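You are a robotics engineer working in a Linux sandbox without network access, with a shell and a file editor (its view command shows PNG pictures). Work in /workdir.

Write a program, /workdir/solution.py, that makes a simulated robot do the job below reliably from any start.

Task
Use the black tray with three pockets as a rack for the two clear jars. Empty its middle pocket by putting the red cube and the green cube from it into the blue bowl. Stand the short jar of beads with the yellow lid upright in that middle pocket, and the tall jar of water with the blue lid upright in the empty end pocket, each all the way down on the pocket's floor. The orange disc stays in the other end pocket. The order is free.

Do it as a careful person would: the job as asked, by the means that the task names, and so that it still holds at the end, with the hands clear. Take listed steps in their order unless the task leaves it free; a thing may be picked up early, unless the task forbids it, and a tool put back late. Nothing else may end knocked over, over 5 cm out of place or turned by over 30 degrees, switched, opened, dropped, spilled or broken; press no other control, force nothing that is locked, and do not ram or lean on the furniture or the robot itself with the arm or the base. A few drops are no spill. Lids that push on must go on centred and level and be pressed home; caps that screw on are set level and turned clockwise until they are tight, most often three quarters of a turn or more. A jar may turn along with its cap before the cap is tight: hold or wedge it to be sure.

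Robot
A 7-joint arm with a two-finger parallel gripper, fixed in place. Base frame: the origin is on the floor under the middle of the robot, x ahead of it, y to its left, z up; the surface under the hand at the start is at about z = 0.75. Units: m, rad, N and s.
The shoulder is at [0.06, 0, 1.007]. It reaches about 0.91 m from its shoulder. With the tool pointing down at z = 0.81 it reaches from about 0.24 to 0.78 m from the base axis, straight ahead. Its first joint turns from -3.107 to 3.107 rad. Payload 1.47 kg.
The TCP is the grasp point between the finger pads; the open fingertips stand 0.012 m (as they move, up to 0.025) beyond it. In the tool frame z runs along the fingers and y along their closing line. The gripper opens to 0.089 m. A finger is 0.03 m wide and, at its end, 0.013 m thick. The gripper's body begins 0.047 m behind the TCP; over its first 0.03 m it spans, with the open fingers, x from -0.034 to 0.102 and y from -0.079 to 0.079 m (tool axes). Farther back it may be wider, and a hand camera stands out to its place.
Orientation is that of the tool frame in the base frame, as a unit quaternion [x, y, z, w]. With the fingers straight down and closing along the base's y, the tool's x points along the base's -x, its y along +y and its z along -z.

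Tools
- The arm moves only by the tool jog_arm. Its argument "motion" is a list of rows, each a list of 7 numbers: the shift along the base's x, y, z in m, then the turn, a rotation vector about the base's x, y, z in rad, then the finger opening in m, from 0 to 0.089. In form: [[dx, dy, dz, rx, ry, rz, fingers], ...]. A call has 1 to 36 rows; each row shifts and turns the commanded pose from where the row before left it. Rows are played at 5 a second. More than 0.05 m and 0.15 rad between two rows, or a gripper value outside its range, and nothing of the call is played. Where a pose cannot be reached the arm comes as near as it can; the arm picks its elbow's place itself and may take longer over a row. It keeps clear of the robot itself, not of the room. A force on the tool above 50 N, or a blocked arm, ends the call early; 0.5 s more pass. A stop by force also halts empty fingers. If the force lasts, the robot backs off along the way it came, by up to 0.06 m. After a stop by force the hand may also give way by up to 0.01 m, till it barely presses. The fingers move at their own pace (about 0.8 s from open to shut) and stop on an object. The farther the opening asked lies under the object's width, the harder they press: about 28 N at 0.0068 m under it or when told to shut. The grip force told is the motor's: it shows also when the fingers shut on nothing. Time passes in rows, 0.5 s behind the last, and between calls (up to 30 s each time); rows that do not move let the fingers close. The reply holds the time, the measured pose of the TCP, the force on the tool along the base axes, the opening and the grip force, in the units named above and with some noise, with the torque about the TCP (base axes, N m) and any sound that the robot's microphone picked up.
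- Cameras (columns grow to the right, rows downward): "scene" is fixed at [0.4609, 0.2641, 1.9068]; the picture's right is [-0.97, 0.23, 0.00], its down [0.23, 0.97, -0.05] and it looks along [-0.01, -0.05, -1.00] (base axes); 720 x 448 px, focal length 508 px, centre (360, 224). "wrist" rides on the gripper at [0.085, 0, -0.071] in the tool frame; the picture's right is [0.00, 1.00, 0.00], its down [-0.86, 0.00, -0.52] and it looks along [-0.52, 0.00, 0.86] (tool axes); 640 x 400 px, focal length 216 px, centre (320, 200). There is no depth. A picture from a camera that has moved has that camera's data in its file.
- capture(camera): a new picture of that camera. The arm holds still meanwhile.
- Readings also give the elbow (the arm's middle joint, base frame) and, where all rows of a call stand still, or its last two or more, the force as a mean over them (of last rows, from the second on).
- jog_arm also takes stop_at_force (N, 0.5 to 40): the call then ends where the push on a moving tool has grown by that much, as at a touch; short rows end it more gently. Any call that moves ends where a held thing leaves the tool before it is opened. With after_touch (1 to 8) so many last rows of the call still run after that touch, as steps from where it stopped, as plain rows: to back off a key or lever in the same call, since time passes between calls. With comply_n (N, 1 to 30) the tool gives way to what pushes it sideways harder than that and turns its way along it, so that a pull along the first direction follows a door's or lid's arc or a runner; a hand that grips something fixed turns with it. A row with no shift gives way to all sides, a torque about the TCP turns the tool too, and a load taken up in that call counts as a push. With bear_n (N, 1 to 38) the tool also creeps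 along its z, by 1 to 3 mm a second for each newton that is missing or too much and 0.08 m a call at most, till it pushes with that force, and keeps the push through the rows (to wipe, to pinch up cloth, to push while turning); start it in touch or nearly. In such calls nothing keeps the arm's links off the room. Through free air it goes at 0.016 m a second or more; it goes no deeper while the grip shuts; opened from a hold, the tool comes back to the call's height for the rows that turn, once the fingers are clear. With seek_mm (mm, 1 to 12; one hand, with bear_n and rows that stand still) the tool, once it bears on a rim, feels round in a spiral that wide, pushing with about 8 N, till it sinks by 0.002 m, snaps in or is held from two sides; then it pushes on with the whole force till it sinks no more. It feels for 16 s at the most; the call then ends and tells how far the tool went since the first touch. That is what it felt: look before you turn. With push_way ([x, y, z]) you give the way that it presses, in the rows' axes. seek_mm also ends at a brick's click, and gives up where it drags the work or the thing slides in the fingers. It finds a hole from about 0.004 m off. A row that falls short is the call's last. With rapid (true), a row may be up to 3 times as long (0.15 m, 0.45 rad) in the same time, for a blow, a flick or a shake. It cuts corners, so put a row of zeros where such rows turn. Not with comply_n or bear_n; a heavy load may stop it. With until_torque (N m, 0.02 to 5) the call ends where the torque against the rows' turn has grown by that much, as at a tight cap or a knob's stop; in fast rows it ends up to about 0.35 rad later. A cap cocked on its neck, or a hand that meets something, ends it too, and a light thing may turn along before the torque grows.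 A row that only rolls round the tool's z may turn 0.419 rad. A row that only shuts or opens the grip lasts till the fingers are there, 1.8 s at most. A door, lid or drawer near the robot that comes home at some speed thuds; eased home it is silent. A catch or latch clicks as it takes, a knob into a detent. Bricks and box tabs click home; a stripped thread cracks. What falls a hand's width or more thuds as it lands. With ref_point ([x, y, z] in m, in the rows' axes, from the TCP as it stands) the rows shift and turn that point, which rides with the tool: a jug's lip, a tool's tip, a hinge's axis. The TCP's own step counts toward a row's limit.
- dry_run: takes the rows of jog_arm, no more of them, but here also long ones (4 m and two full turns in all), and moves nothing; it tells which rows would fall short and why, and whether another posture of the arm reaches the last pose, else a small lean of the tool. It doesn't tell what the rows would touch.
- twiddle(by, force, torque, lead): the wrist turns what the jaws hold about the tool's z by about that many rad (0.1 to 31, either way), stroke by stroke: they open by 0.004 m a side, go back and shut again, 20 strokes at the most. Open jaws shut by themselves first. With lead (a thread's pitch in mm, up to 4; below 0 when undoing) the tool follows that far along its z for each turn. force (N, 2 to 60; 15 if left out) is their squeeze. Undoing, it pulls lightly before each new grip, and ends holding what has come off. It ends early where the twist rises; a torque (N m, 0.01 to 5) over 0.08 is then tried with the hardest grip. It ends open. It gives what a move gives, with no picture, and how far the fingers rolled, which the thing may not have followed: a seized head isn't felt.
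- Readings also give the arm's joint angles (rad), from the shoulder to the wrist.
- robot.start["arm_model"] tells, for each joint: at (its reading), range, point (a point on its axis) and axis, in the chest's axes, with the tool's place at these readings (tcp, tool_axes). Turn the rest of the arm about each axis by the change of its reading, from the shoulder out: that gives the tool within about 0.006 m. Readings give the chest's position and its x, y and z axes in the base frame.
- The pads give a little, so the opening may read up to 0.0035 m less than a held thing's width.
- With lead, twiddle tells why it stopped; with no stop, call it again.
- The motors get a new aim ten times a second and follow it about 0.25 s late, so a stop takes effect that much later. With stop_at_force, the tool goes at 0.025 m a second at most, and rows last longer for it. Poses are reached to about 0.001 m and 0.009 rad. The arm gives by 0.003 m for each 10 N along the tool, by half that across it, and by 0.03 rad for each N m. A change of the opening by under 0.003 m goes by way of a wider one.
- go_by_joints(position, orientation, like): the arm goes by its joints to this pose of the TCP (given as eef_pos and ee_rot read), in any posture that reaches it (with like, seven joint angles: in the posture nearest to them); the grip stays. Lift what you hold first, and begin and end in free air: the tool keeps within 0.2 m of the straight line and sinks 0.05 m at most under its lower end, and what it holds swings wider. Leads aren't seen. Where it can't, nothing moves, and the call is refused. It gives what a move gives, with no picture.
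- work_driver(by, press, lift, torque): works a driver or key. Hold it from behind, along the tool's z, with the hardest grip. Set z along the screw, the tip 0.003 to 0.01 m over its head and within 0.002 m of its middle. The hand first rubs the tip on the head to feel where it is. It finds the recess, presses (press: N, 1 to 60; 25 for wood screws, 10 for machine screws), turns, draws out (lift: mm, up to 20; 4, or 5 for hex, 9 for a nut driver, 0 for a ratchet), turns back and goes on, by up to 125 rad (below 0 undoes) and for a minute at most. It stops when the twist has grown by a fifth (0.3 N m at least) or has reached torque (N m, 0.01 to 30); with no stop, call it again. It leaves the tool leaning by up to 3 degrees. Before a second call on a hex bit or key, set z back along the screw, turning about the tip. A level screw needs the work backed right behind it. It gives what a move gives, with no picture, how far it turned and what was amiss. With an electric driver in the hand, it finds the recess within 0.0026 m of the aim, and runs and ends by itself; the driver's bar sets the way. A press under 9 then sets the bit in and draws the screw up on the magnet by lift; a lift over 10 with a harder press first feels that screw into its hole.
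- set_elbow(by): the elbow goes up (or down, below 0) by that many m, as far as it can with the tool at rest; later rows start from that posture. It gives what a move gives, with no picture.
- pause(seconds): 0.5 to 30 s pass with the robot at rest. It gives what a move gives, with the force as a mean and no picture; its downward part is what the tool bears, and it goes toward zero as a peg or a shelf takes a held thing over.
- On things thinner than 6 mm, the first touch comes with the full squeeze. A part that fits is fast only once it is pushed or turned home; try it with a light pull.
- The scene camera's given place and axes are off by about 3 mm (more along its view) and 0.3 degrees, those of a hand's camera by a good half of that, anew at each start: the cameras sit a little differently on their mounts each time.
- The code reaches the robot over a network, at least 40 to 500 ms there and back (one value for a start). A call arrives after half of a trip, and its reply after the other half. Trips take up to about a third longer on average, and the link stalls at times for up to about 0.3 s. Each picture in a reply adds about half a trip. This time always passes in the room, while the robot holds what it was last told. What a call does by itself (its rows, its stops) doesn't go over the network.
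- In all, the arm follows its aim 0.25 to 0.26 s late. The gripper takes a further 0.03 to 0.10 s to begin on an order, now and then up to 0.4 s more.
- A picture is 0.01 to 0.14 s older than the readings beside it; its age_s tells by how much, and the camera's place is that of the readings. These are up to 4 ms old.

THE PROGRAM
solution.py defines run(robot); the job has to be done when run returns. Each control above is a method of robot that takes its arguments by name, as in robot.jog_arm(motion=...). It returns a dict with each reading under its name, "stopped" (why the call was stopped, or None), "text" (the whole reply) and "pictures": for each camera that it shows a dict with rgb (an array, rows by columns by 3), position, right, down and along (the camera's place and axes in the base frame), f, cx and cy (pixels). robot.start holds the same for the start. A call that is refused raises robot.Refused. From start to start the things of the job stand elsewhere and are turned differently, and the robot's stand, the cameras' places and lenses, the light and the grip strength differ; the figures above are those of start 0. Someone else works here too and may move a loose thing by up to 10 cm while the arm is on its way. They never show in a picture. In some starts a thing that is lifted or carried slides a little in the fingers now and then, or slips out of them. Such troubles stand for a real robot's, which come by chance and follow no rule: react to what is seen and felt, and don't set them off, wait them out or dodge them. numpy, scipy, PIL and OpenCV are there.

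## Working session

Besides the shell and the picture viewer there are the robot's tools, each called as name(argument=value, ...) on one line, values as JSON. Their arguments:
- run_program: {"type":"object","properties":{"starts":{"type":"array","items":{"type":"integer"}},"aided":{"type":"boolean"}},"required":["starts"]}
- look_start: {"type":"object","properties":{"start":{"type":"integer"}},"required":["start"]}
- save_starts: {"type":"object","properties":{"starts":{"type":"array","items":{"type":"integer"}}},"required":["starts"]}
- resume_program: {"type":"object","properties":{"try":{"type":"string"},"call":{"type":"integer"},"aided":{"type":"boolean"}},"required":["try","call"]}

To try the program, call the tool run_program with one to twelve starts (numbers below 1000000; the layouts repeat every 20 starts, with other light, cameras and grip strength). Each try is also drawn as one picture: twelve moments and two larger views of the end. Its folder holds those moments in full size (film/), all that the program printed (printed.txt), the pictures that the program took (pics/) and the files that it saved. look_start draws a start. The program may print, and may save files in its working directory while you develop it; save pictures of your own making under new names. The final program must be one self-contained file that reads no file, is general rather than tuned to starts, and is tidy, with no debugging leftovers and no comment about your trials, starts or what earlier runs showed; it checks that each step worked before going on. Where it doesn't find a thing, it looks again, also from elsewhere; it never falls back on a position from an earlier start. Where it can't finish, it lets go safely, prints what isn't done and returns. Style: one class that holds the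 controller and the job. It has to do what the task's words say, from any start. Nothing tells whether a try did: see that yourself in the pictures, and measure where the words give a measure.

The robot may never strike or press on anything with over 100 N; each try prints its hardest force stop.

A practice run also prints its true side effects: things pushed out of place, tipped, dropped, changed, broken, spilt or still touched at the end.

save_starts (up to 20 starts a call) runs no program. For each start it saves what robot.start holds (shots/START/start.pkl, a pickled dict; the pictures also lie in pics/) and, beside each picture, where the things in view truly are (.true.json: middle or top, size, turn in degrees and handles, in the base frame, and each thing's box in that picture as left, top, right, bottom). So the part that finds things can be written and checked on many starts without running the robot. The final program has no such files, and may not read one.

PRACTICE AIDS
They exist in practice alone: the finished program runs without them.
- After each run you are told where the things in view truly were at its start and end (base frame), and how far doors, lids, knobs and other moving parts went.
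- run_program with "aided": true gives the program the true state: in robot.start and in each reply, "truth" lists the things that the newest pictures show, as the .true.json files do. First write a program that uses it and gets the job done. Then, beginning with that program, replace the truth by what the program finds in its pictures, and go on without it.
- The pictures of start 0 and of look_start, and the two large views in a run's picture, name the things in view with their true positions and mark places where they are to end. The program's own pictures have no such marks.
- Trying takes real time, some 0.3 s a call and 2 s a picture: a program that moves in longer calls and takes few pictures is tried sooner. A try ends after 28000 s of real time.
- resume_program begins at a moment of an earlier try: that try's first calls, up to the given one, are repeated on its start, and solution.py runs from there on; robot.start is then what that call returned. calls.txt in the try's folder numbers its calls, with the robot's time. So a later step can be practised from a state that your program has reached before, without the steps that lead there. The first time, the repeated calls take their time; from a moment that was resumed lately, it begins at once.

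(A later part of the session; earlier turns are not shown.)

```bash
cd /workdir && wc -l dev/main.py && sed -n 1,380p dev/main.py
```

```text
1003 dev/main.py
"""Moves two cubes from a tray into a bowl, then racks two jars in the tray's free pockets.

A pose of the hand is [x, y, z, yaw, lean]: the fingers lean from straight down toward the
heading yaw, which is also the side of the hand camera. A place of a thing is [x, y, z, yaw]
of the middle of its foot. The tray's own x runs from the disc's pocket to the other end.
A fallen jar's place is on the table under its lid, and its own x runs toward its foot.
"""
from contextlib import suppress
from copy import copy
from itertools import product
from types import SimpleNamespace

import cv2
import numpy as np
from numpy.linalg import norm
from scipy.optimize import least_squares
from scipy.spatial.transform import Rotation

UP = np.array([0.0, 0.0, 1.0])
RISE = np.array([0.0, 0.0, 1.0, 0.0, 0.0])

TABLE = 0.75
TRAY = np.array([0.224, 0.096, 0.032])
POCKET = np.array([0.070, 0.089])
PITCH = 0.074
FLOOR = 0.0035
BOWL_FLOOR = 0.008
CUBE = 0.025
LID = 0.015
CUBES = ("red cube", "green cube")
JARS = ("bead jar", "water jar")
FALLEN = {f"fallen {name}": name for name in JARS}
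ROUND = {
    "disc": SimpleNamespace(radius=0.0205, height=0.005, pocket=-1),
    "bead jar": SimpleNamespace(radius=0.030, height=0.096, lid=0.0255, grip=0.063, pocket=0),
    "water jar": SimpleNamespace(radius=0.031, height=0.151, lid=0.0263, grip=0.120, pocket=1),
    "bowl": SimpleNamespace(radius=0.059, height=0.046),
}
HUES = {"red cube": (1, 18), "disc": (27, 13), "bead jar": (46, 15), "green cube": (131, 37),
        "water jar": (214, 27), "bowl": (214, 27)}

# How far outside its true outline a thing's edge shows in a picture, in pixels.
BLOOM = {"red cube": 0.3, "green cube": 0.3, "bead jar": 0.8, "water jar": 0.3, "tray": -0.3}

WIDE = 0.089
WRIST = 0.247
WRIST_OFFSET = 0.076
REACH = 0.63
LEAST_ROOM = 0.001
ENOUGH_ROOM = 0.003
HOVER = 0.06
LOOK_HEIGHT = 0.20
SEARCH_HEIGHT = 0.33
LEANS = np.arange(0, 1.05, 0.07)
TRIES = 4
PASSES = 3


class JarRacker:
    """The controller and the job. A step that fails raises RuntimeError and is tried anew."""

    def __init__(self, robot):
        self.robot = robot
        self.shoulder = np.add(robot.start["chest position"], robot.start["arm_model"]["point"][1])
        self.read(robot.start)
        picture = robot.start["pictures"]["wrist"]
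        self.eye = (picture["position"] - self.pose[:3]) @ self.axes
        self.gaze = picture["along"] @ self.axes
        self.mount = np.zeros(6)
        self.opening = WIDE
        self.table = TABLE
        self.places = {}
        self.held = None
        self.misses = []
        self.prepared = False
        self.done = set()

    # Geometry

    @staticmethod
    def wrap(angle, period=2 * np.pi):
        return (angle + period / 2) % period - period / 2

    @staticmethod
    def heading(yaw):
        return np.array([np.cos(yaw), np.sin(yaw), 0.0])

    @staticmethod
    def spin(yaw):
        return Rotation.from_rotvec(yaw * UP).as_matrix()

    @staticmethod
    def apart(one, other):
        return norm(one[:2] - other[:2])

    @staticmethod
    def block(*spans, spacing=1.0):
        ticks = [np.linspace(low, high, 1 + int(np.ceil(abs(high - low) / spacing))) for low, high in spans]
        return np.array(list(product(*ticks)))

    @staticmethod
    def drum(radius, heights, count=36):
        angles = np.linspace(0, 2 * np.pi, count, endpoint=False)
        return np.array([[radius * np.cos(a), radius * np.sin(a), z] for z in heights for a in angles])

    @staticmethod
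    def off_box(local, size):
        excess = np.abs(local[..., :2]) - size / 2
        return norm(np.maximum(excess, 0), axis=-1) + np.minimum(excess.max(-1), 0)

    @staticmethod
    def fingertip(gap):
        return np.sqrt(0.055 ** 2 - (gap / 2 - 0.009) ** 2) - 0.030

    def bearing(self, spot):
        return np.arctan2(spot[1] - self.shoulder[1], spot[0] - self.shoulder[0])

    def orient(self, yaw, lean):
        out = self.heading(yaw)
        x, z = np.cos(lean) * out + np.sin(lean) * UP, np.sin(lean) * out - np.cos(lean) * UP
        return np.column_stack([x, np.cross(z, x), z])

    def to_base(self, place, points):
        return points @ self.spin(place[3]).T + place[:3]

    def to_local(self, place, points):
        return (points - place[:3]) @ self.spin(place[3])

    def pocket(self, index):
        tray = self.places["tray"]
        return np.append(self.to_base(tray, np.array([index * PITCH, 0, FLOOR])), tray[3])

    def in_pocket(self, spot, index):
        return self.off_box(self.to_local(self.pocket(index), spot[:3]), POCKET) < 0

    def in_bowl(self, spot):
        return "bowl" in self.places and self.apart(spot, self.places["bowl"]) < ROUND["bowl"].radius - 0.007

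    def ground(self, spot):
        if "tray" in self.places and any(self.in_pocket(spot, k) for k in (-1, 0, 1)):
            return self.table + FLOOR
        return self.table + BOWL_FLOOR * self.in_bowl(spot)

    @staticmethod
    def laid(name, points):
        """Turns points of a standing jar into those of the fallen one."""
        jar, (x, y, z) = ROUND[FALLEN[name]], np.transpose(points)
        return np.transpose([jar.height - LID / 2 - z, y, jar.radius + x])

    def solid(self, name):
        """Points on a thing that can be carried, in its own axes."""
        if name in CUBES:
            return self.block((-CUBE / 2, CUBE / 2), (-CUBE / 2, CUBE / 2), (0, CUBE))
        if name in FALLEN:
            return self.laid(name, self.solid(FALLEN[name]))
        return self.drum(ROUND[name].radius, np.linspace(0, ROUND[name].height, 4))

    def marking(self, name):
        """Points whose outline is that of the thing's coloured part, in its own axes."""
        if name in CUBES:
            return self.solid(name)
        if name in FALLEN:
            return self.laid(name, self.marking(FALLEN[name]))
        if name == "tray":
            x, y = TRAY[:2] / 2 - 0.005
            return np.vstack([self.drum(0.005, (0, TRAY[2]), 12) + c for c in self.block((-x, x), (-y, y), (0, 0))])
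        thing = ROUND[name]
        if name in JARS:
            return self.drum(thing.lid, (thing.height - LID, thing.height))
        return self.drum(thing.radius, (thing.height,))

    def hand(self, gap):
        """Points on the hand in tool axes, and the margin that each should keep."""
        tip, y = self.fingertip(gap), gap / 2
        finger = np.vstack([self.block((-0.015, 0.015), (y, y + 0.013), (tip - d, tip - d), spacing=0.0045)
                            for d in (0, 0.015, 0.03)]
                           + [[[x, y + 0.013 + 0.022 * t, tip - 0.03 - 0.026 * t] for x in (-0.019, 0, 0.019)]
                              for t in (0.25, 0.5, 0.75, 1)])
        body = np.vstack([self.block((-0.034, 0.034), (-0.079, 0.079), (-0.077, -0.047), spacing=0.02),
                          self.block((0.05, 0.102), (-0.025, 0.025), (-0.097, -0.047), spacing=0.025),
                          self.drum(0.052, np.linspace(-WRIST, -0.1, 5), 12)])
        margins = np.repeat([0.0, 0.006], [2 * len(finger), len(body)])
        return np.vstack([finger, finger * (1, -1, 1), body]), margins

    def room(self, points, ignore=()):
        """Each point's distance from the known things; below zero inside one."""
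        least = np.ones(points.shape[:-1])
        for name, place in self.places.items():
            if name in ignore or name == "disc":
                continue
            local = self.to_local(place, points)
            if name == "tray":
                pockets = np.min([self.off_box(local - (k * PITCH, 0, 0), POCKET) for k in (-1, 0, 1)], 0)
                aside, height = np.maximum(self.off_box(local, TRAY[:2]), -pockets), TRAY[2]
            elif name in CUBES:
                aside, height = self.off_box(local, CUBE), CUBE
            elif name in FALLEN:
                low, high = self.solid(name).min(0), self.solid(name).max(0)
                aside, height = self.off_box(local - (low + high) / 2, (high - low)[:2]), high[2]
            else:
                aside, height = norm(local[..., :2], axis=-1) - ROUND[name].radius, ROUND[name].height
            if name in JARS:
                aside = aside + (ROUND[name].radius - ROUND[name].lid) * (local[..., 2] > height - LID)
            least = np.minimum(least, np.maximum(aside, local[..., 2] - height))
        return least

    # Planning

    def reaches(self, pose):
        along = self.orient(*pose[3:])[:, 2]
        wrist = pose[:3] - WRIST * along - self.shoulder
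        axial = wrist @ along
        return np.hypot(axial, norm(wrist - axial * along) - WRIST_OFFSET) < REACH

    def drawn_in(self, pose):
        """The pose, brought toward the robot until it is within reach."""
        pose = np.array(pose)
        while not self.reaches(pose) and self.apart(pose, self.shoulder) > 0.3:
            pose[:3] -= 0.01 * self.heading(self.bearing(pose))
        return pose

    def vantage(self, spot, height, turn=0.0, lean=None):
        """A pose at this height over the table from which the hand camera looks at the spot."""
        if lean is None:
            plumb = np.arctan2(-self.gaze[0], self.gaze[2])
            lean = plumb * np.clip((self.apart(spot, self.shoulder) - 0.2) / 0.15, 0, 1)
        yaw = self.bearing(spot) + turn
        eye, gaze = (self.orient(yaw, lean) @ v for v in (self.eye, self.gaze))
        tcp = spot[:3] + gaze * (self.table + height + eye[2] - spot[2]) / gaze[2] - eye
        return self.drawn_in([*tcp, yaw, lean])

    def roomiest(self, spot, turns, gaps, tcps, lift, ignore=(), leans=LEANS, between=()):
        """The pose and opening at a spot that leave the hand most room, simple ones preferred.

        turns holds pairs of a yaw and its cost; tcps(axes, gap) gives pairs of a TCP and its cost.
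        Only the things named in ignore or between may lie between the fingertips.
        """
        ahead = self.bearing(spot)
        options = []
        for (yaw, cost), lean, (rank, gap) in product(turns, leans, enumerate(gaps)):
            turn = self.wrap(yaw - ahead)
            misses = sum(self.apart(m, spot) < 0.02 and abs(self.wrap(m[3] - yaw, np.pi)) < 0.5 for m in self.misses)
            if abs(turn) < 2.2:
                options.append((cost + 0.0003 * (abs(turn) + rank) + 0.001 * (lean + 2 * misses), ahead + turn, lean, gap))
        hands = {gap: self.hand(gap) for gap in gaps}
        best = SimpleNamespace(score=-np.inf, room=-np.inf)
        for cost, yaw, lean, gap in sorted(options):
            if ENOUGH_ROOM - cost < best.score:
                break
            axes = self.orient(yaw, lean)
            spots, costs = map(np.array, zip(*tcps(axes, gap)))
            if not all(self.reaches(np.array([*spots.mean(0), yaw, lean]) + h * RISE) for h in (0, lift)):
                continue
            points, margins = hands[gap]
            jaws = self.block((-0.015, 0.015), (-gap / 2, gap / 2), (self.fingertip(gap),) * 2, spacing=0.005)
            room = np.minimum((self.room(spots[:, None] + points @ axes.T, ignore) - margins).min(1),
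                              self.room(spots[:, None] + jaws @ axes.T, ignore + between).min(1))
            scores = np.minimum(room, ENOUGH_ROOM) - costs - cost
            k = scores.argmax()
            if scores[k] > best.score:
                best = SimpleNamespace(score=scores[k], room=room[k], pose=np.array([*spots[k], yaw, lean]), gap=gap)
        return best

    def plan_cube_grasp(self, name):
        cube = self.places[name]

        def tcps(axes, gap):
            sin, cos = axes[2, 0], -axes[2, 2]
            out = np.cross(UP, axes[:, 1])
            tcp = cube[:3] + (0.006 + self.fingertip(CUBE) * cos + 0.015 * sin) * UP - 0.017 * sin * out
            return [(tcp + x * out + y * axes[:, 1], 0.1 * abs(x) + 0.05 * abs(y))
                    for x in (-0.008, -0.004, 0, 0.004, 0.008) for y in np.linspace(-1, 1, 5) * (gap - CUBE) / 3]

        turns = [(cube[3] + k * np.pi / 2 + skew, 0.004 * abs(skew)) for k in range(4) for skew in (-0.2, 0, 0.2)]
        return self.roomiest(cube, turns, (0.05, 0.034, 0.03), tcps, 0.07, leans=LEANS[::2], between=(name,))

    def plan_cube_press(self, name):
        """Plans to set the shut fingertips on a cube's top."""
        cube = self.places[name]

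        def tcps(axes, gap):
            tcp = cube[:3] + CUBE * UP - self.fingertip(gap) * axes[:, 2]
            return [(tcp + s, 0.05 * norm(s)) for s in self.block((-0.008, 0.008), (-0.008, 0.008), (0, 0), spacing=0.002)]

        return self.roomiest(cube, [(cube[3] + k * np.pi / 4, 0) for k in range(8)], (0.0,), tcps, 0.07, (name,))

    def plan_cube_slide(self, name):
        """The level shift that brings a cube to where the fingers have room on two of its sides."""
        steps = self.block((-0.03, 0.03), (-0.03, 0.03), (0, 0), spacing=0.002)

        def room(x, y, shares=(1,)):
            patch = self.block((-x / 2, x / 2), (-y / 2, y / 2), (CUBE / 2, CUBE / 2), spacing=0.005)
            patches = self.to_base(self.places[name], patch) + steps[:, None] * np.reshape(shares, (-1, 1, 1, 1))
            return self.room(patches, (name,)).min((0, 2))

        passable = room(CUBE, CUBE, np.linspace(0, 1, 6)) > np.minimum(room(CUBE, CUBE, (0,)), 0) - 0.001
        score = np.maximum(room(0.03, 0.06), room(0.06, 0.03)) + 0.1 * room(0, 0) - 0.03 * norm(steps, axis=1)
        return steps[np.where(passable, score, -1).argmax()]

    def plan_around(self, tcp, gap, ignore, leans=LEANS):
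        """Plans for a round thing, which the hand may meet at any yaw."""
        turns = [(self.bearing(tcp) + turn, 0) for turn in np.arange(-2.1, 2.2, 0.3)]
        return self.roomiest(tcp, turns, (gap,), lambda *_: [(tcp, 0)], 0.065, ignore, leans)

    def plan_jar_grasp(self, name):
        return self.plan_around(self.places[name][:3] + ROUND[name].grip * UP, WIDE, (name,))

    def plan_righting(self, name):
        """Plans a slanting grasp of a fallen jar, and the pose, a quarter turn on, that stands it up where it lies."""
        jar, place = ROUND[FALLEN[name]], self.places[name]
        tcp, middle = self.to_base(place, self.laid(name, np.outer((jar.grip, jar.height / 2), UP)))
        standing = middle + (jar.grip - jar.radius) * UP
        for lean in (0.85, -0.5, 1.0, -0.35, 1.15, -0.2, 0.7, -0.05):
            grasp = self.roomiest(tcp, [(place[3] + np.pi * (lean < 0), 0)], (WIDE, 2 * jar.radius + 0.01),
                                  lambda *_: [(tcp, 0)], 0.03, (name,), (lean,))
            stand = self.plan_around(standing, WIDE, (name,), (lean - np.sign(lean) * np.pi / 2,))
            if min(grasp.room, stand.room) > LEAST_ROOM:
                return grasp, stand
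        raise RuntimeError(f"there is no room to stand the {name} up")

    def plan_seat(self, name):
        """Plans the pose that stands the held jar on its pocket's floor, best with the fingers closing along the tray."""
        pocket = self.pocket(ROUND[name].pocket)
        tcp = pocket[:3] + ROUND[name].grip * UP
        turns = [(pocket[3] + k * np.pi / 2, 0.0 if k % 2 else 0.01) for k in range(4)]
        plan = self.roomiest(pocket, turns, (self.held.gap + 0.008,), lambda *_: [(tcp, 0)], 0.06, leans=self.held.origin[4:])
        if plan.room < -0.007:
            raise RuntimeError(f"there is no room at the pocket for the {name}")
        return plan.pose

    def clear_height(self, goal, lowest):
        """The lowest level at which the hand and its load pass the known things on the way to a goal."""
        points = self.hand(self.state["finger_gap"])[0]
        if self.held:
            points = np.vstack([points, self.held.points])
        count = 3 + int(self.apart(goal, self.pose) / 0.015 + abs(goal[3] - self.pose[3]) / 0.15)
        swept = np.array([points @ self.orient(*p[3:]).T + (*p[:2], 0) for p in np.linspace(self.pose, goal, count)])
        for z in lowest + np.arange(0, 0.25, 0.01):
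            room = self.room(swept + z * UP).min(1)
            if room.min() > min(0.02, room[0], room[-1]) - 0.002:
                break
        return z

    # Moving

    def read(self, reply):
        self.state = reply
        self.axes = Rotation.from_quat(reply["ee_rot"]).as_matrix()
        rough = self.bearing(reply["eef_pos"]) - reply["joint angles"][-1]
        yaw = rough + self.wrap(np.arctan2(self.axes[0, 1], -self.axes[1, 1]) - rough)
        self.pose = np.array([*reply["eef_pos"], yaw, np.arctan2(self.axes[2, 0], -self.axes[2, 2])])

    def jog(self, steps, **options):
        """Plays rows of shifts and turns; tells whether a touch ended them."""
        reply = self.robot.jog_arm(motion=[[*map(float, step), self.opening] for step in steps], **options)
        self.read(reply)
        if self.held and reply["finger_gap"] < self.held.gap / 2:
            name, self.held = self.held.name, None
            self.places[name] = np.array([*self.pose[:2], self.ground(self.pose), 0.0])
            raise RuntimeError(f"the {name} slipped out")
        if any(key.startswith("out of reach") for key in reply):
            raise RuntimeError("a pose was out of reach")
        if reply["stopped"] and not options:
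            raise RuntimeError(f"the arm was stopped: {reply['stopped']}")
        return bool(reply["stopped"])

    def eased(self, distance, angle):
        stride = 0.03 if self.held else 0.048
        count = 1 + int(np.pi / 2 * max(distance / stride, angle / 0.14))
        return (1 - np.cos(np.linspace(0, np.pi, count + 1))) / 2

    def move(self, goal):
        """Goes straight from the measured pose to the goal."""
        change = goal - self.pose
        shares = self.eased(norm(change[:3]), norm(change[3:]) + 0.02)
        if len(shares) > 37:
            self.move(self.pose + change / 2)
            return self.move(goal)
        poses = self.pose + shares[:, None] * change
        axes = Rotation.from_matrix([self.axes] + [self.orient(*p[3:]) for p in poses[1:]])
```

```bash
cd /workdir && sed -n 380,760p dev/main.py
```

```text
        axes = Rotation.from_matrix([self.axes] + [self.orient(*p[3:]) for p in poses[1:]])
        self.jog(np.hstack([np.diff(poses[:, :3], axis=0), (axes[1:] * axes[:-1].inv()).as_rotvec()]))

    def shift(self, step, **options):
        """Shifts the hand without turning it; tells whether a touch ended the move."""
        shares = np.diff(self.eased(norm(step), 0))
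        return self.jog(np.outer(shares, [*step, 0, 0, 0]), **options)

    def lower(self, z, force=4):
        return self.shift((z - self.pose[2]) * UP, stop_at_force=force)

    def rise(self, z):
        """Goes straight up, and toward the robot where the reach ends."""
        top = self.pose + (z - self.pose[2]) * RISE
        straight = [p for p in np.linspace(self.pose, top, 12) if self.reaches(p)]
        if z > self.pose[2] + 0.003 and len(straight) > 1:
            self.shift(straight[-1][:3] - self.pose[:3])
        if z > self.pose[2] + 0.01:
            self.move(self.drawn_in(top))

    def travel(self, goal, opening=WIDE):
        """Goes up, across and down to the goal. Empty fingers take the given opening on the way."""
        lowest = max(goal[2], self.pose[2])
        if not self.held and self.apart(goal, self.pose) > 0.15:
            lowest = max(lowest, self.table + LOOK_HEIGHT)
        z = self.clear_height(goal, lowest)
        self.rise(z)
        if not self.held:
            self.opening = opening
        if z > goal[2] + 0.01:
            self.move(self.drawn_in(goal + (z - goal[2]) * RISE))
        self.move(goal)

    def set_fingers(self, opening):
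        self.opening = opening
        self.jog(np.zeros((1, 6)))

    def grasp(self, name):
        """Shuts the fingers on a thing and checks its width."""
        opening = self.opening
        self.set_fingers(0.0)
        gap = self.state["finger_gap"]
        excess = gap - np.ptp(self.solid(name)[:, 1])
        if not (-0.004 < excess < 0.0015 if name in CUBES else -0.006 < excess < 0.003):
            self.set_fingers(opening)
            self.misses.append(self.pose)
            raise RuntimeError(f"the fingers did not shut on the {name}")
        points = (self.to_base(self.places.pop(name), self.solid(name)) - self.pose[:3]) @ self.axes
        self.held = SimpleNamespace(name=name, gap=gap, points=points, origin=self.pose.copy())

    def release(self, clearance):
        """Lets go of the held thing and lifts the fingers off it."""
        held, self.held = self.held, None
        points = held.points @ self.axes.T + self.pose[:3]
        self.places[held.name] = np.array([*points.mean(0)[:2], self.ground(points.mean(0)), self.pose[3]])
        self.set_fingers(min(held.gap + 2 * clearance, WIDE))
        self.rise(self.pose[2] + 0.07)

    def put_back(self):
        """Sets the held thing down where it was taken."""
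        origin = self.held.origin
        self.rise(max(self.pose[2], origin[2] + 0.09))
        self.travel(self.drawn_in(origin + 0.06 * RISE))
        self.move(origin + 0.04 * RISE)
        self.set_down()

    def set_down(self):
        """Lowers the held thing until it touches, and lets go."""
        self.lower(self.held.origin[2] - 0.006)
        self.release(0.004)

    # Seeing

    def look(self, camera="wrist"):
        return self.make_view(self.robot.capture(camera=camera)["pictures"][camera], camera == "wrist")

    def make_view(self, picture, on_wrist):
        """Balances a picture and maps, for each thing, its colour and the contrast at its edge."""
        rgb = picture["rgb"].astype(np.float32)
        pixels = rgb[::4, ::4].reshape(-1, 3)
        high, low = pixels.max(1), pixels.min(1)
        pale = (high < 245) & (low > 0.75 * high) & (high >= np.median(high))
        image = (rgb / (np.median(pixels[pale], 0) if pale.sum() > 50 else 200)).astype(np.float32)
        hue, saturation, value = cv2.split(cv2.cvtColor(cv2.GaussianBlur(image, (0, 0), 0.7), cv2.COLOR_RGB2HSV))
        vivid = np.clip(2 * saturation * value / (value + 0.12), 0, 1)
        colour = {name: vivid * np.clip(2 - 2 * np.abs(self.wrap(hue - middle, 360)) / width, 0, 1)
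                  for name, (middle, width) in HUES.items()}
        colour.update({name: colour[jar] for name, jar in FALLEN.items()})
        colour["tray"] = np.clip((0.62 - value) / 0.45, 0, 1)
        red, green, blue = cv2.split(image)
        contrast = {**colour, "tray": -(red + green + blue) / 3, "disc": red - blue,
                    "red cube": red - (green + blue) / 2, "green cube": 1.5 * green - 0.75 * (red + blue)}
        view = SimpleNamespace(image=image, colour=colour, contrast=contrast, on_wrist=on_wrist, f=picture["f"],
                               centre=np.array([picture["cx"], picture["cy"]]) - 0.5,
                               position=np.array(picture["position"], float),
                               axes=np.array([picture[k] for k in ("right", "down", "along")], float),
                               free=np.ones(value.shape, np.uint8))
        if not on_wrist:
            return view
        view.free[int(0.875 * len(value)):] = 0
        return self.masked(view, [part @ self.axes.T + self.pose[:3] for part in self.hand_parts()])

    def hand_parts(self):
        """Convex parts of the fingers and their load, as the hand camera sees them, in tool axes."""
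        tip, y = self.fingertip(self.state["finger_gap"]), self.state["finger_gap"] / 2
        pad = [(y, tip), (y + 0.013, tip), (y + 0.013, tip - 0.03), (y, tip - 0.04)]
        link = [(y + 0.013, tip - 0.035), (y + 0.03, tip - 0.06), (0.045, -0.07), (0.015, -0.07), (y, tip - 0.04)]
        parts = [np.array([[x, side * a, z] for a, z in part for x in (-0.015, 0.015)])
                 for part in (pad, link) for side in (-1, 1)]
        if self.held:
            parts.append(np.vstack([self.held.points, self.held.points - 0.01 * self.axes[2]]))
        return parts

    def masked(self, view, solids):
        view = copy(view)
        view.free = view.free.copy()
        for points in solids:
            polygon = np.clip(self.outline(view, points), -9999, 9999).round().astype(np.int32)
            cv2.fillConvexPoly(view.free, polygon, 0)
            cv2.polylines(view.free, [polygon], True, 0, 8)
        return view

    def camera(self, view, mount=None):
        if not view.on_wrist:
            return view.position, view.axes
        mount = self.mount if mount is None else mount
        return view.position + mount[:3] @ view.axes, Rotation.from_rotvec(mount[3:]).as_matrix() @ view.axes

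    def project(self, view, points, mount=None):
        position, axes = self.camera(view, mount)
        local = (points - position) @ axes.T
        return view.centre + view.f * local[..., :2] / np.maximum(local[..., 2:], 0.01)

    def cast(self, view, pixel, z):
        position, axes = self.camera(view)
        ray = np.append((pixel - view.centre) / view.f, 1.0) @ axes
        return position + ray * (z - position[2]) / min(ray[2], -1e-3)

    def outline(self, view, points, mount=None):
        pixels = self.project(view, points, mount)
        return pixels[cv2.convexHull(pixels.astype(np.float32), returnPoints=False)[:, 0]]

    def silhouette(self, view, points):
        mask = np.zeros_like(view.free)
        cv2.fillConvexPoly(mask, (np.clip(self.outline(view, points), -9999, 9999) * 16).astype(np.int32), 1, shift=4)
        return (mask & view.free) > 0

    @staticmethod
    def sample(image, pixels):
        pixels = pixels.astype(np.float32)
        return cv2.remap(image, pixels[..., 0], pixels[..., 1], cv2.INTER_LINEAR)

    @staticmethod
    def sides(polygon):
        step = np.roll(polygon, -1, 0) - polygon
        length = np.maximum(norm(step, axis=1), 1e-9)
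        return step, length, np.column_stack([step[:, 1], -step[:, 0]]) / length[:, None]

    def outside(self, polygon, pixels):
        _, length, normal = self.sides(polygon)
        return (pixels @ normal.T - (polygon * normal).sum(1))[:, length > 0.01].max(1)

    def edges(self, view, name, points, span, top_only):
        """Pixels near an outline where a thing's contrast falls off, and how many were sought."""
        pixels = self.project(view, points)
        hull = cv2.convexHull(pixels.astype(np.float32), returnPoints=False)[:, 0]
        raised = (points[hull, 2] > points[:, 2].max() - 0.001) | (not top_only)
        step, length, normal = self.sides(pixels[hull])
        ends = np.cumsum(length)
        along = (np.arange(120) + 0.5) * ends[-1] / 120
        side = np.searchsorted(ends, along)
        base = pixels[hull][side] + step[side] * (1 - (ends[side] - along) / length[side])[:, None]
        offsets = np.arange(-span - 1, span + 1.01, 0.5)
        rays = base[:, None] + offsets[:, None] * normal[side][:, None]
        sought = (self.sample(view.free, rays).min(1) > 0) & (raised & np.roll(raised, -1))[side]
        profile = self.sample(view.contrast[name], rays)
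        fall = np.maximum(profile[:, :-4] - profile[:, 4:], 0)
        weight = fall ** 2 * (np.abs(np.arange(fall.shape[1]) - fall.argmax(1)[:, None]) <= 3)
        shift = weight @ offsets[2:-2] / (weight.sum(1) + 1e-9)
        return (base + shift[:, None] * normal[side])[sought & (fall.max(1) > 0.08)], sought.sum()

    def fit(self, view, name, guess, z_spread=0.0):
        """Fits a thing's place to its edges, but for those in the shadow at its foot.

        The score is the share of its outline that they bear out.
        """
        marking = self.marking(name)
        spread = np.array([0.01, 0.01, z_spread, 0.0 if name in ROUND else 0.1 if name == "tray" else 0.5])
        size = np.sqrt(cv2.contourArea(self.outline(view, self.to_base(guess, marking)).astype(np.float32)))

        def misfit(v):
            polygon = self.outline(view, self.to_base(guess + v * spread, marking))
            return np.append(self.outside(polygon, pixels) - BLOOM.get(name, 0.0), v)

        x = np.zeros(4)
        for share in (0.2, 0.1, 0.04):
            points = self.to_base(guess + x * spread, marking)
            pixels, sought = self.edges(view, name, points, np.clip(round(share * size), 2, 14), name in (*CUBES, "tray"))
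            if len(pixels) < 15:
                return SimpleNamespace(place=guess, score=0.0)
            x = least_squares(misfit, x, loss="cauchy", f_scale=max(1.0, 0.1 * share * size),
                              max_nfev=20, xtol=1e-3, ftol=1e-3).x
        close = np.abs(misfit(x)[:-4]) < np.clip(0.025 * size, 1.5, 3)
        return SimpleNamespace(place=guess + x * spread, pixels=pixels[close], score=close.sum() / sought)

    def blobs(self, view, name):
        """Patches of a thing's colour. A cube's are also split by brightness, to part it from its like."""
        mask = (view.colour[name] > 0.5) & (view.free > 0)
        for level in (-1, 0.2, 0.3, 0.45) if name in CUBES else (-1,):
            patches = cv2.morphologyEx(np.uint8(mask & (view.contrast[name] > level)), cv2.MORPH_OPEN, np.ones((3, 3)))
            count, labels, stats, middles = cv2.connectedComponentsWithStats(patches)
            yield from ((labels == k, middles[k]) for k in range(1, count) if stats[k, cv2.CC_STAT_AREA] >= 15)

    def find_marked(self, view, name, near, within, gauge):
        """Fits of a cube, the disc or a lid. With gauge, the height is taken from the size in the picture."""
        marking = self.marking(name)
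        found = []
        for blob, pixel in self.blobs(view, name):
            def overlap(place):
                model = self.silhouette(view, self.to_base(place, marking))
                return (model & blob).sum() / (model | blob).sum()

            guess = np.array([*self.cast(view, pixel, near[2] + marking[:, 2].mean())[:2], near[2], 0.0])
            if self.apart(guess, near) > within or any(self.apart(guess, f.place) < 0.015 for f in found):
                continue
            if name not in ROUND:
                guess = max((guess + (0, 0, 0, a) for a in np.arange(0, np.pi, np.pi / 16)), key=overlap)
            if overlap(guess) < 0.25:
                continue
            fit = self.fit(view, name, guess, 0.02 * gauge)
            doubt = 0.006 + 0.25 * norm(guess[:3] - view.position) ** 2 if name in CUBES else 0.018
            if gauge and fit.place[2] < self.ground(fit.place) + doubt:
                level = self.ground(fit.place)
                top = self.project(view, fit.place[:3] + marking[:, 2].max() * UP)
                spot = self.cast(view, top, level + marking[:, 2].max())
                fit = self.fit(view, name, np.array([*spot[:2], level, fit.place[3]]))
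            fit.score = (fit.score + overlap(fit.place)) / 2
            if fit.score > 0.6 and fit.place[2] < self.table + 0.04 and (name in CUBES or not self.in_bowl(fit.place)):
                found.append(fit)
        return found

    def find_fallen(self, view, name, near, within):
        """Fits of a lid on edge, each turned to where the outline of the clear body shows beside it."""
        solid = self.solid(name)
        jar = np.vstack([solid[solid[:, 0] > LID], self.marking(name)])

        def support(place):
            pixels, sought = self.edges(view, "tray", self.to_base(place, jar), 2, False)
            return len(pixels) / max(sought, 80)

        fits = self.find_marked(view, name, near, within, False)
        turns = np.add.outer((0, np.pi), np.linspace(-0.24, 0.24, 13)).ravel()
        for fit in fits:
            fit.place = max((fit.place + (0, 0, 0, turn) for turn in turns), key=support)
        return [fit for fit in fits if support(fit.place) > 0.65]

    def plan_view(self, view, image, middle, within, cell):
        """A picture resampled on a level grid about a point: the grid, the picture and its free part."""
        ticks = np.arange(-within, within + cell / 2, cell)
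        grid = middle + np.dstack([*np.meshgrid(ticks, ticks), np.zeros((len(ticks),) * 2)])
        pixels = self.project(view, grid)
        return grid, self.sample(image, pixels), self.sample(view.free, pixels).astype(np.float32)

    @staticmethod
    def correlate(image, kernel):
        return cv2.filter2D(image, -1, kernel.astype(np.float32), borderType=cv2.BORDER_CONSTANT)

    def find_bowl(self, view, near, within):
        """The best circle of the rim's size with blue inside."""
        bowl, cell = ROUND["bowl"], 0.002
        middle = np.array([*near[:2], self.table + bowl.height])
        grid, plan, free = self.plan_view(view, np.dstack([view.image, view.colour["bowl"]]), middle, within + bowl.radius, cell)
        plan, free = cv2.GaussianBlur(plan, (0, 0), 0.8), cv2.erode(free, np.ones((5, 5)))
        gy, gx = np.gradient(np.log(plan[..., :3] + 0.1), axis=(0, 1))
        power = cv2.blur((gx ** 2 + gy ** 2).sum(2), (3, 3)) + 0.05 ** 2
        even, odd = (cv2.blur(g.sum(2), (3, 3)) / power * free for g in (gx ** 2 - gy ** 2, 2 * gx * gy))
        x, y = np.meshgrid(*[np.arange(-34, 35) * cell] * 2)
        radius, angle = np.hypot(x, y), np.arctan2(y, x)
        ring, inner = np.exp(-0.5 * ((radius - bowl.radius) / cell) ** 2), (radius < bowl.radius - cell) * radius
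        ring, inner = ring / ring.sum(), inner / inner.sum()
        rim = self.correlate(even, ring * np.cos(2 * angle)) + self.correlate(odd, ring * np.sin(2 * angle))
        rim /= np.maximum(self.correlate(free, ring), 0.5)
        blue = self.correlate(np.minimum(2 * plan[..., 3], 1) * free, inner) / np.maximum(self.correlate(free, inner), 0.2)
        score = rim * np.clip(2 * blue - 0.7, 0, 1)
        best = np.unravel_index(score.argmax(), score.shape)
        fit = SimpleNamespace(place=np.array([*grid[best][:2], self.table, 0.0]), score=score[best])
        return [fit] if fit.score > 0.5 else []

    def tray_guess(self, view, near, within):
        """The best dark rectangle of the tray's size, with the yaw that is nearest to the given one."""
        cell = 0.005
        filled = np.max([view.colour["tray"] * (1 - view.colour["bowl"])] + [view.colour[n] for n in ("disc", *CUBES)], 0)
        middle = np.array([*near[:2], self.table + 0.7 * TRAY[2]])
        grid, plan, free = self.plan_view(view, filled, middle, within + TRAY[0] / 2, cell)
        patch = np.dstack(np.meshgrid(*[np.arange(-30, 31) * cell] * 2))
        guesses = []
        for yaw in near[3] + np.arange(-15, 15) * np.pi / 30:
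            off = self.off_box(patch @ self.spin(yaw)[:2, :2], TRAY[:2])
            inner, ring = off < 0, (off > 0) & (off < 0.025)
            score = self.correlate((plan - 0.5) * free, inner / inner.sum() - ring / ring.sum())
            best = np.unravel_index(score.argmax(), score.shape)
            guesses.append((score[best], *grid[best][:2], self.table, yaw))
        return np.array(max(guesses)[1:])

    def find_tray(self, view, near, within):
        """Fits of the tray. One that is not known yet must have the disc in an end pocket."""
        view = self.masked(view, [self.to_base(self.places[n], self.solid(n)) for n in JARS if n in self.places])
        if within < 0.5:
            level = np.array([*near[:2], self.table, near[3]])
            fits = [self.fit(view, "tray", guess, 0.003) for guess in (level, self.tray_guess(view, near, within))]
            fits[1].score -= 0.03
        else:
            fits = []
            for disc in self.find_marked(view, "disc", near, within, False):
                fit = self.fit(view, "tray", self.tray_guess(view, disc.place, PITCH), 0.003)
                u, v, _ = self.to_local(fit.place, disc.place[:3])
                fit.place[3] += np.pi * (u > 0)
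                if abs(abs(u) - PITCH) < 0.03 and abs(v) < 0.04:
                    fits.append(fit)
        for fit in fits:
            fit.place[2] = self.table
        return [fit for fit in fits if fit.score > 0.7]

    def find(self, view, name, near=None, within=0.13, gauge=False):
        """Fits of a thing near a place, or anywhere within reach, the best first."""
        if near is None:
            near, within = np.array([*self.shoulder[:2], self.table, 0.0]), 0.95
        if name == "tray":
            found = self.find_tray(view, near, within)
        elif name == "bowl":
            found = self.find_bowl(view, near, within)
        elif name in FALLEN:
            found = self.find_fallen(view, name, near, within)
        else:
            found = self.find_marked(view, name, near, within, gauge)
        return sorted(found, key=lambda fit: -fit.score)

    def track(self, view, name, in_focus):
        """Updates a thing's place from a view. One seen aslant and in passing changes only if it has clearly moved."""
        known = self.places[name]
        found = self.find(view, name, known, 0.25 if in_focus and name in CUBES + JARS else 0.13, in_focus)
        if found:
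            sight = view.position - found[0].place[:3] - self.marking(name)[:, 2].max() * UP
            if in_focus or name == "tray" or self.apart(found[0].place, known) > 0.02 * norm(sight[:2]) / sight[2]:
                self.places[name] = found[0].place
        return bool(found)

    def observe(self, name):
        """Takes a picture and updates a thing and its neighbours; tells whether the thing was seen."""
        view = self.look()
        if not self.track(view, name, True):
            return False
        for other, place in list(self.places.items()):
            if other != name and self.apart(place, self.places[name]) < (0.13 if other == "tray" else 0.3):
                self.track(view, other, False)
        return True

    def candidates(self, views, name):
        """Places anywhere within reach where these views clearly show the thing, the likeliest first."""
        fits = [fit for view in views for fit in self.find(view, name) if fit.score > 0.77]
        return [fit.place for fit in sorted(fits, key=lambda fit: -fit.score)]

    def guesses(self, name):
        """Where a thing may be: where it was last, then what both cameras show from several high poses."""
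        if name in self.places:
            yield self.places[name]
        ahead = self.bearing(self.places.get("tray", self.pose))
        for turn in (0, 0.6, -0.6, 1.1, -1.1):
            self.travel(self.vantage(self.shoulder * (1, 1, 0) + 0.5 * self.heading(ahead + turn) + self.table * UP, SEARCH_HEIGHT))
            yield from self.candidates([self.look(), self.look("scene")], name)[:2]

    def locate(self, name):
        """Measures a thing from straight above, searching for it if need be."""
        tried = []
        for guess in self.guesses(name):
            if sum(self.apart(guess, spot) < 0.04 for spot in tried) > 1:
                continue
            tried.append(guess)
            self.places[name] = guess
            for _ in range(3):
                expected = self.places[name]
```

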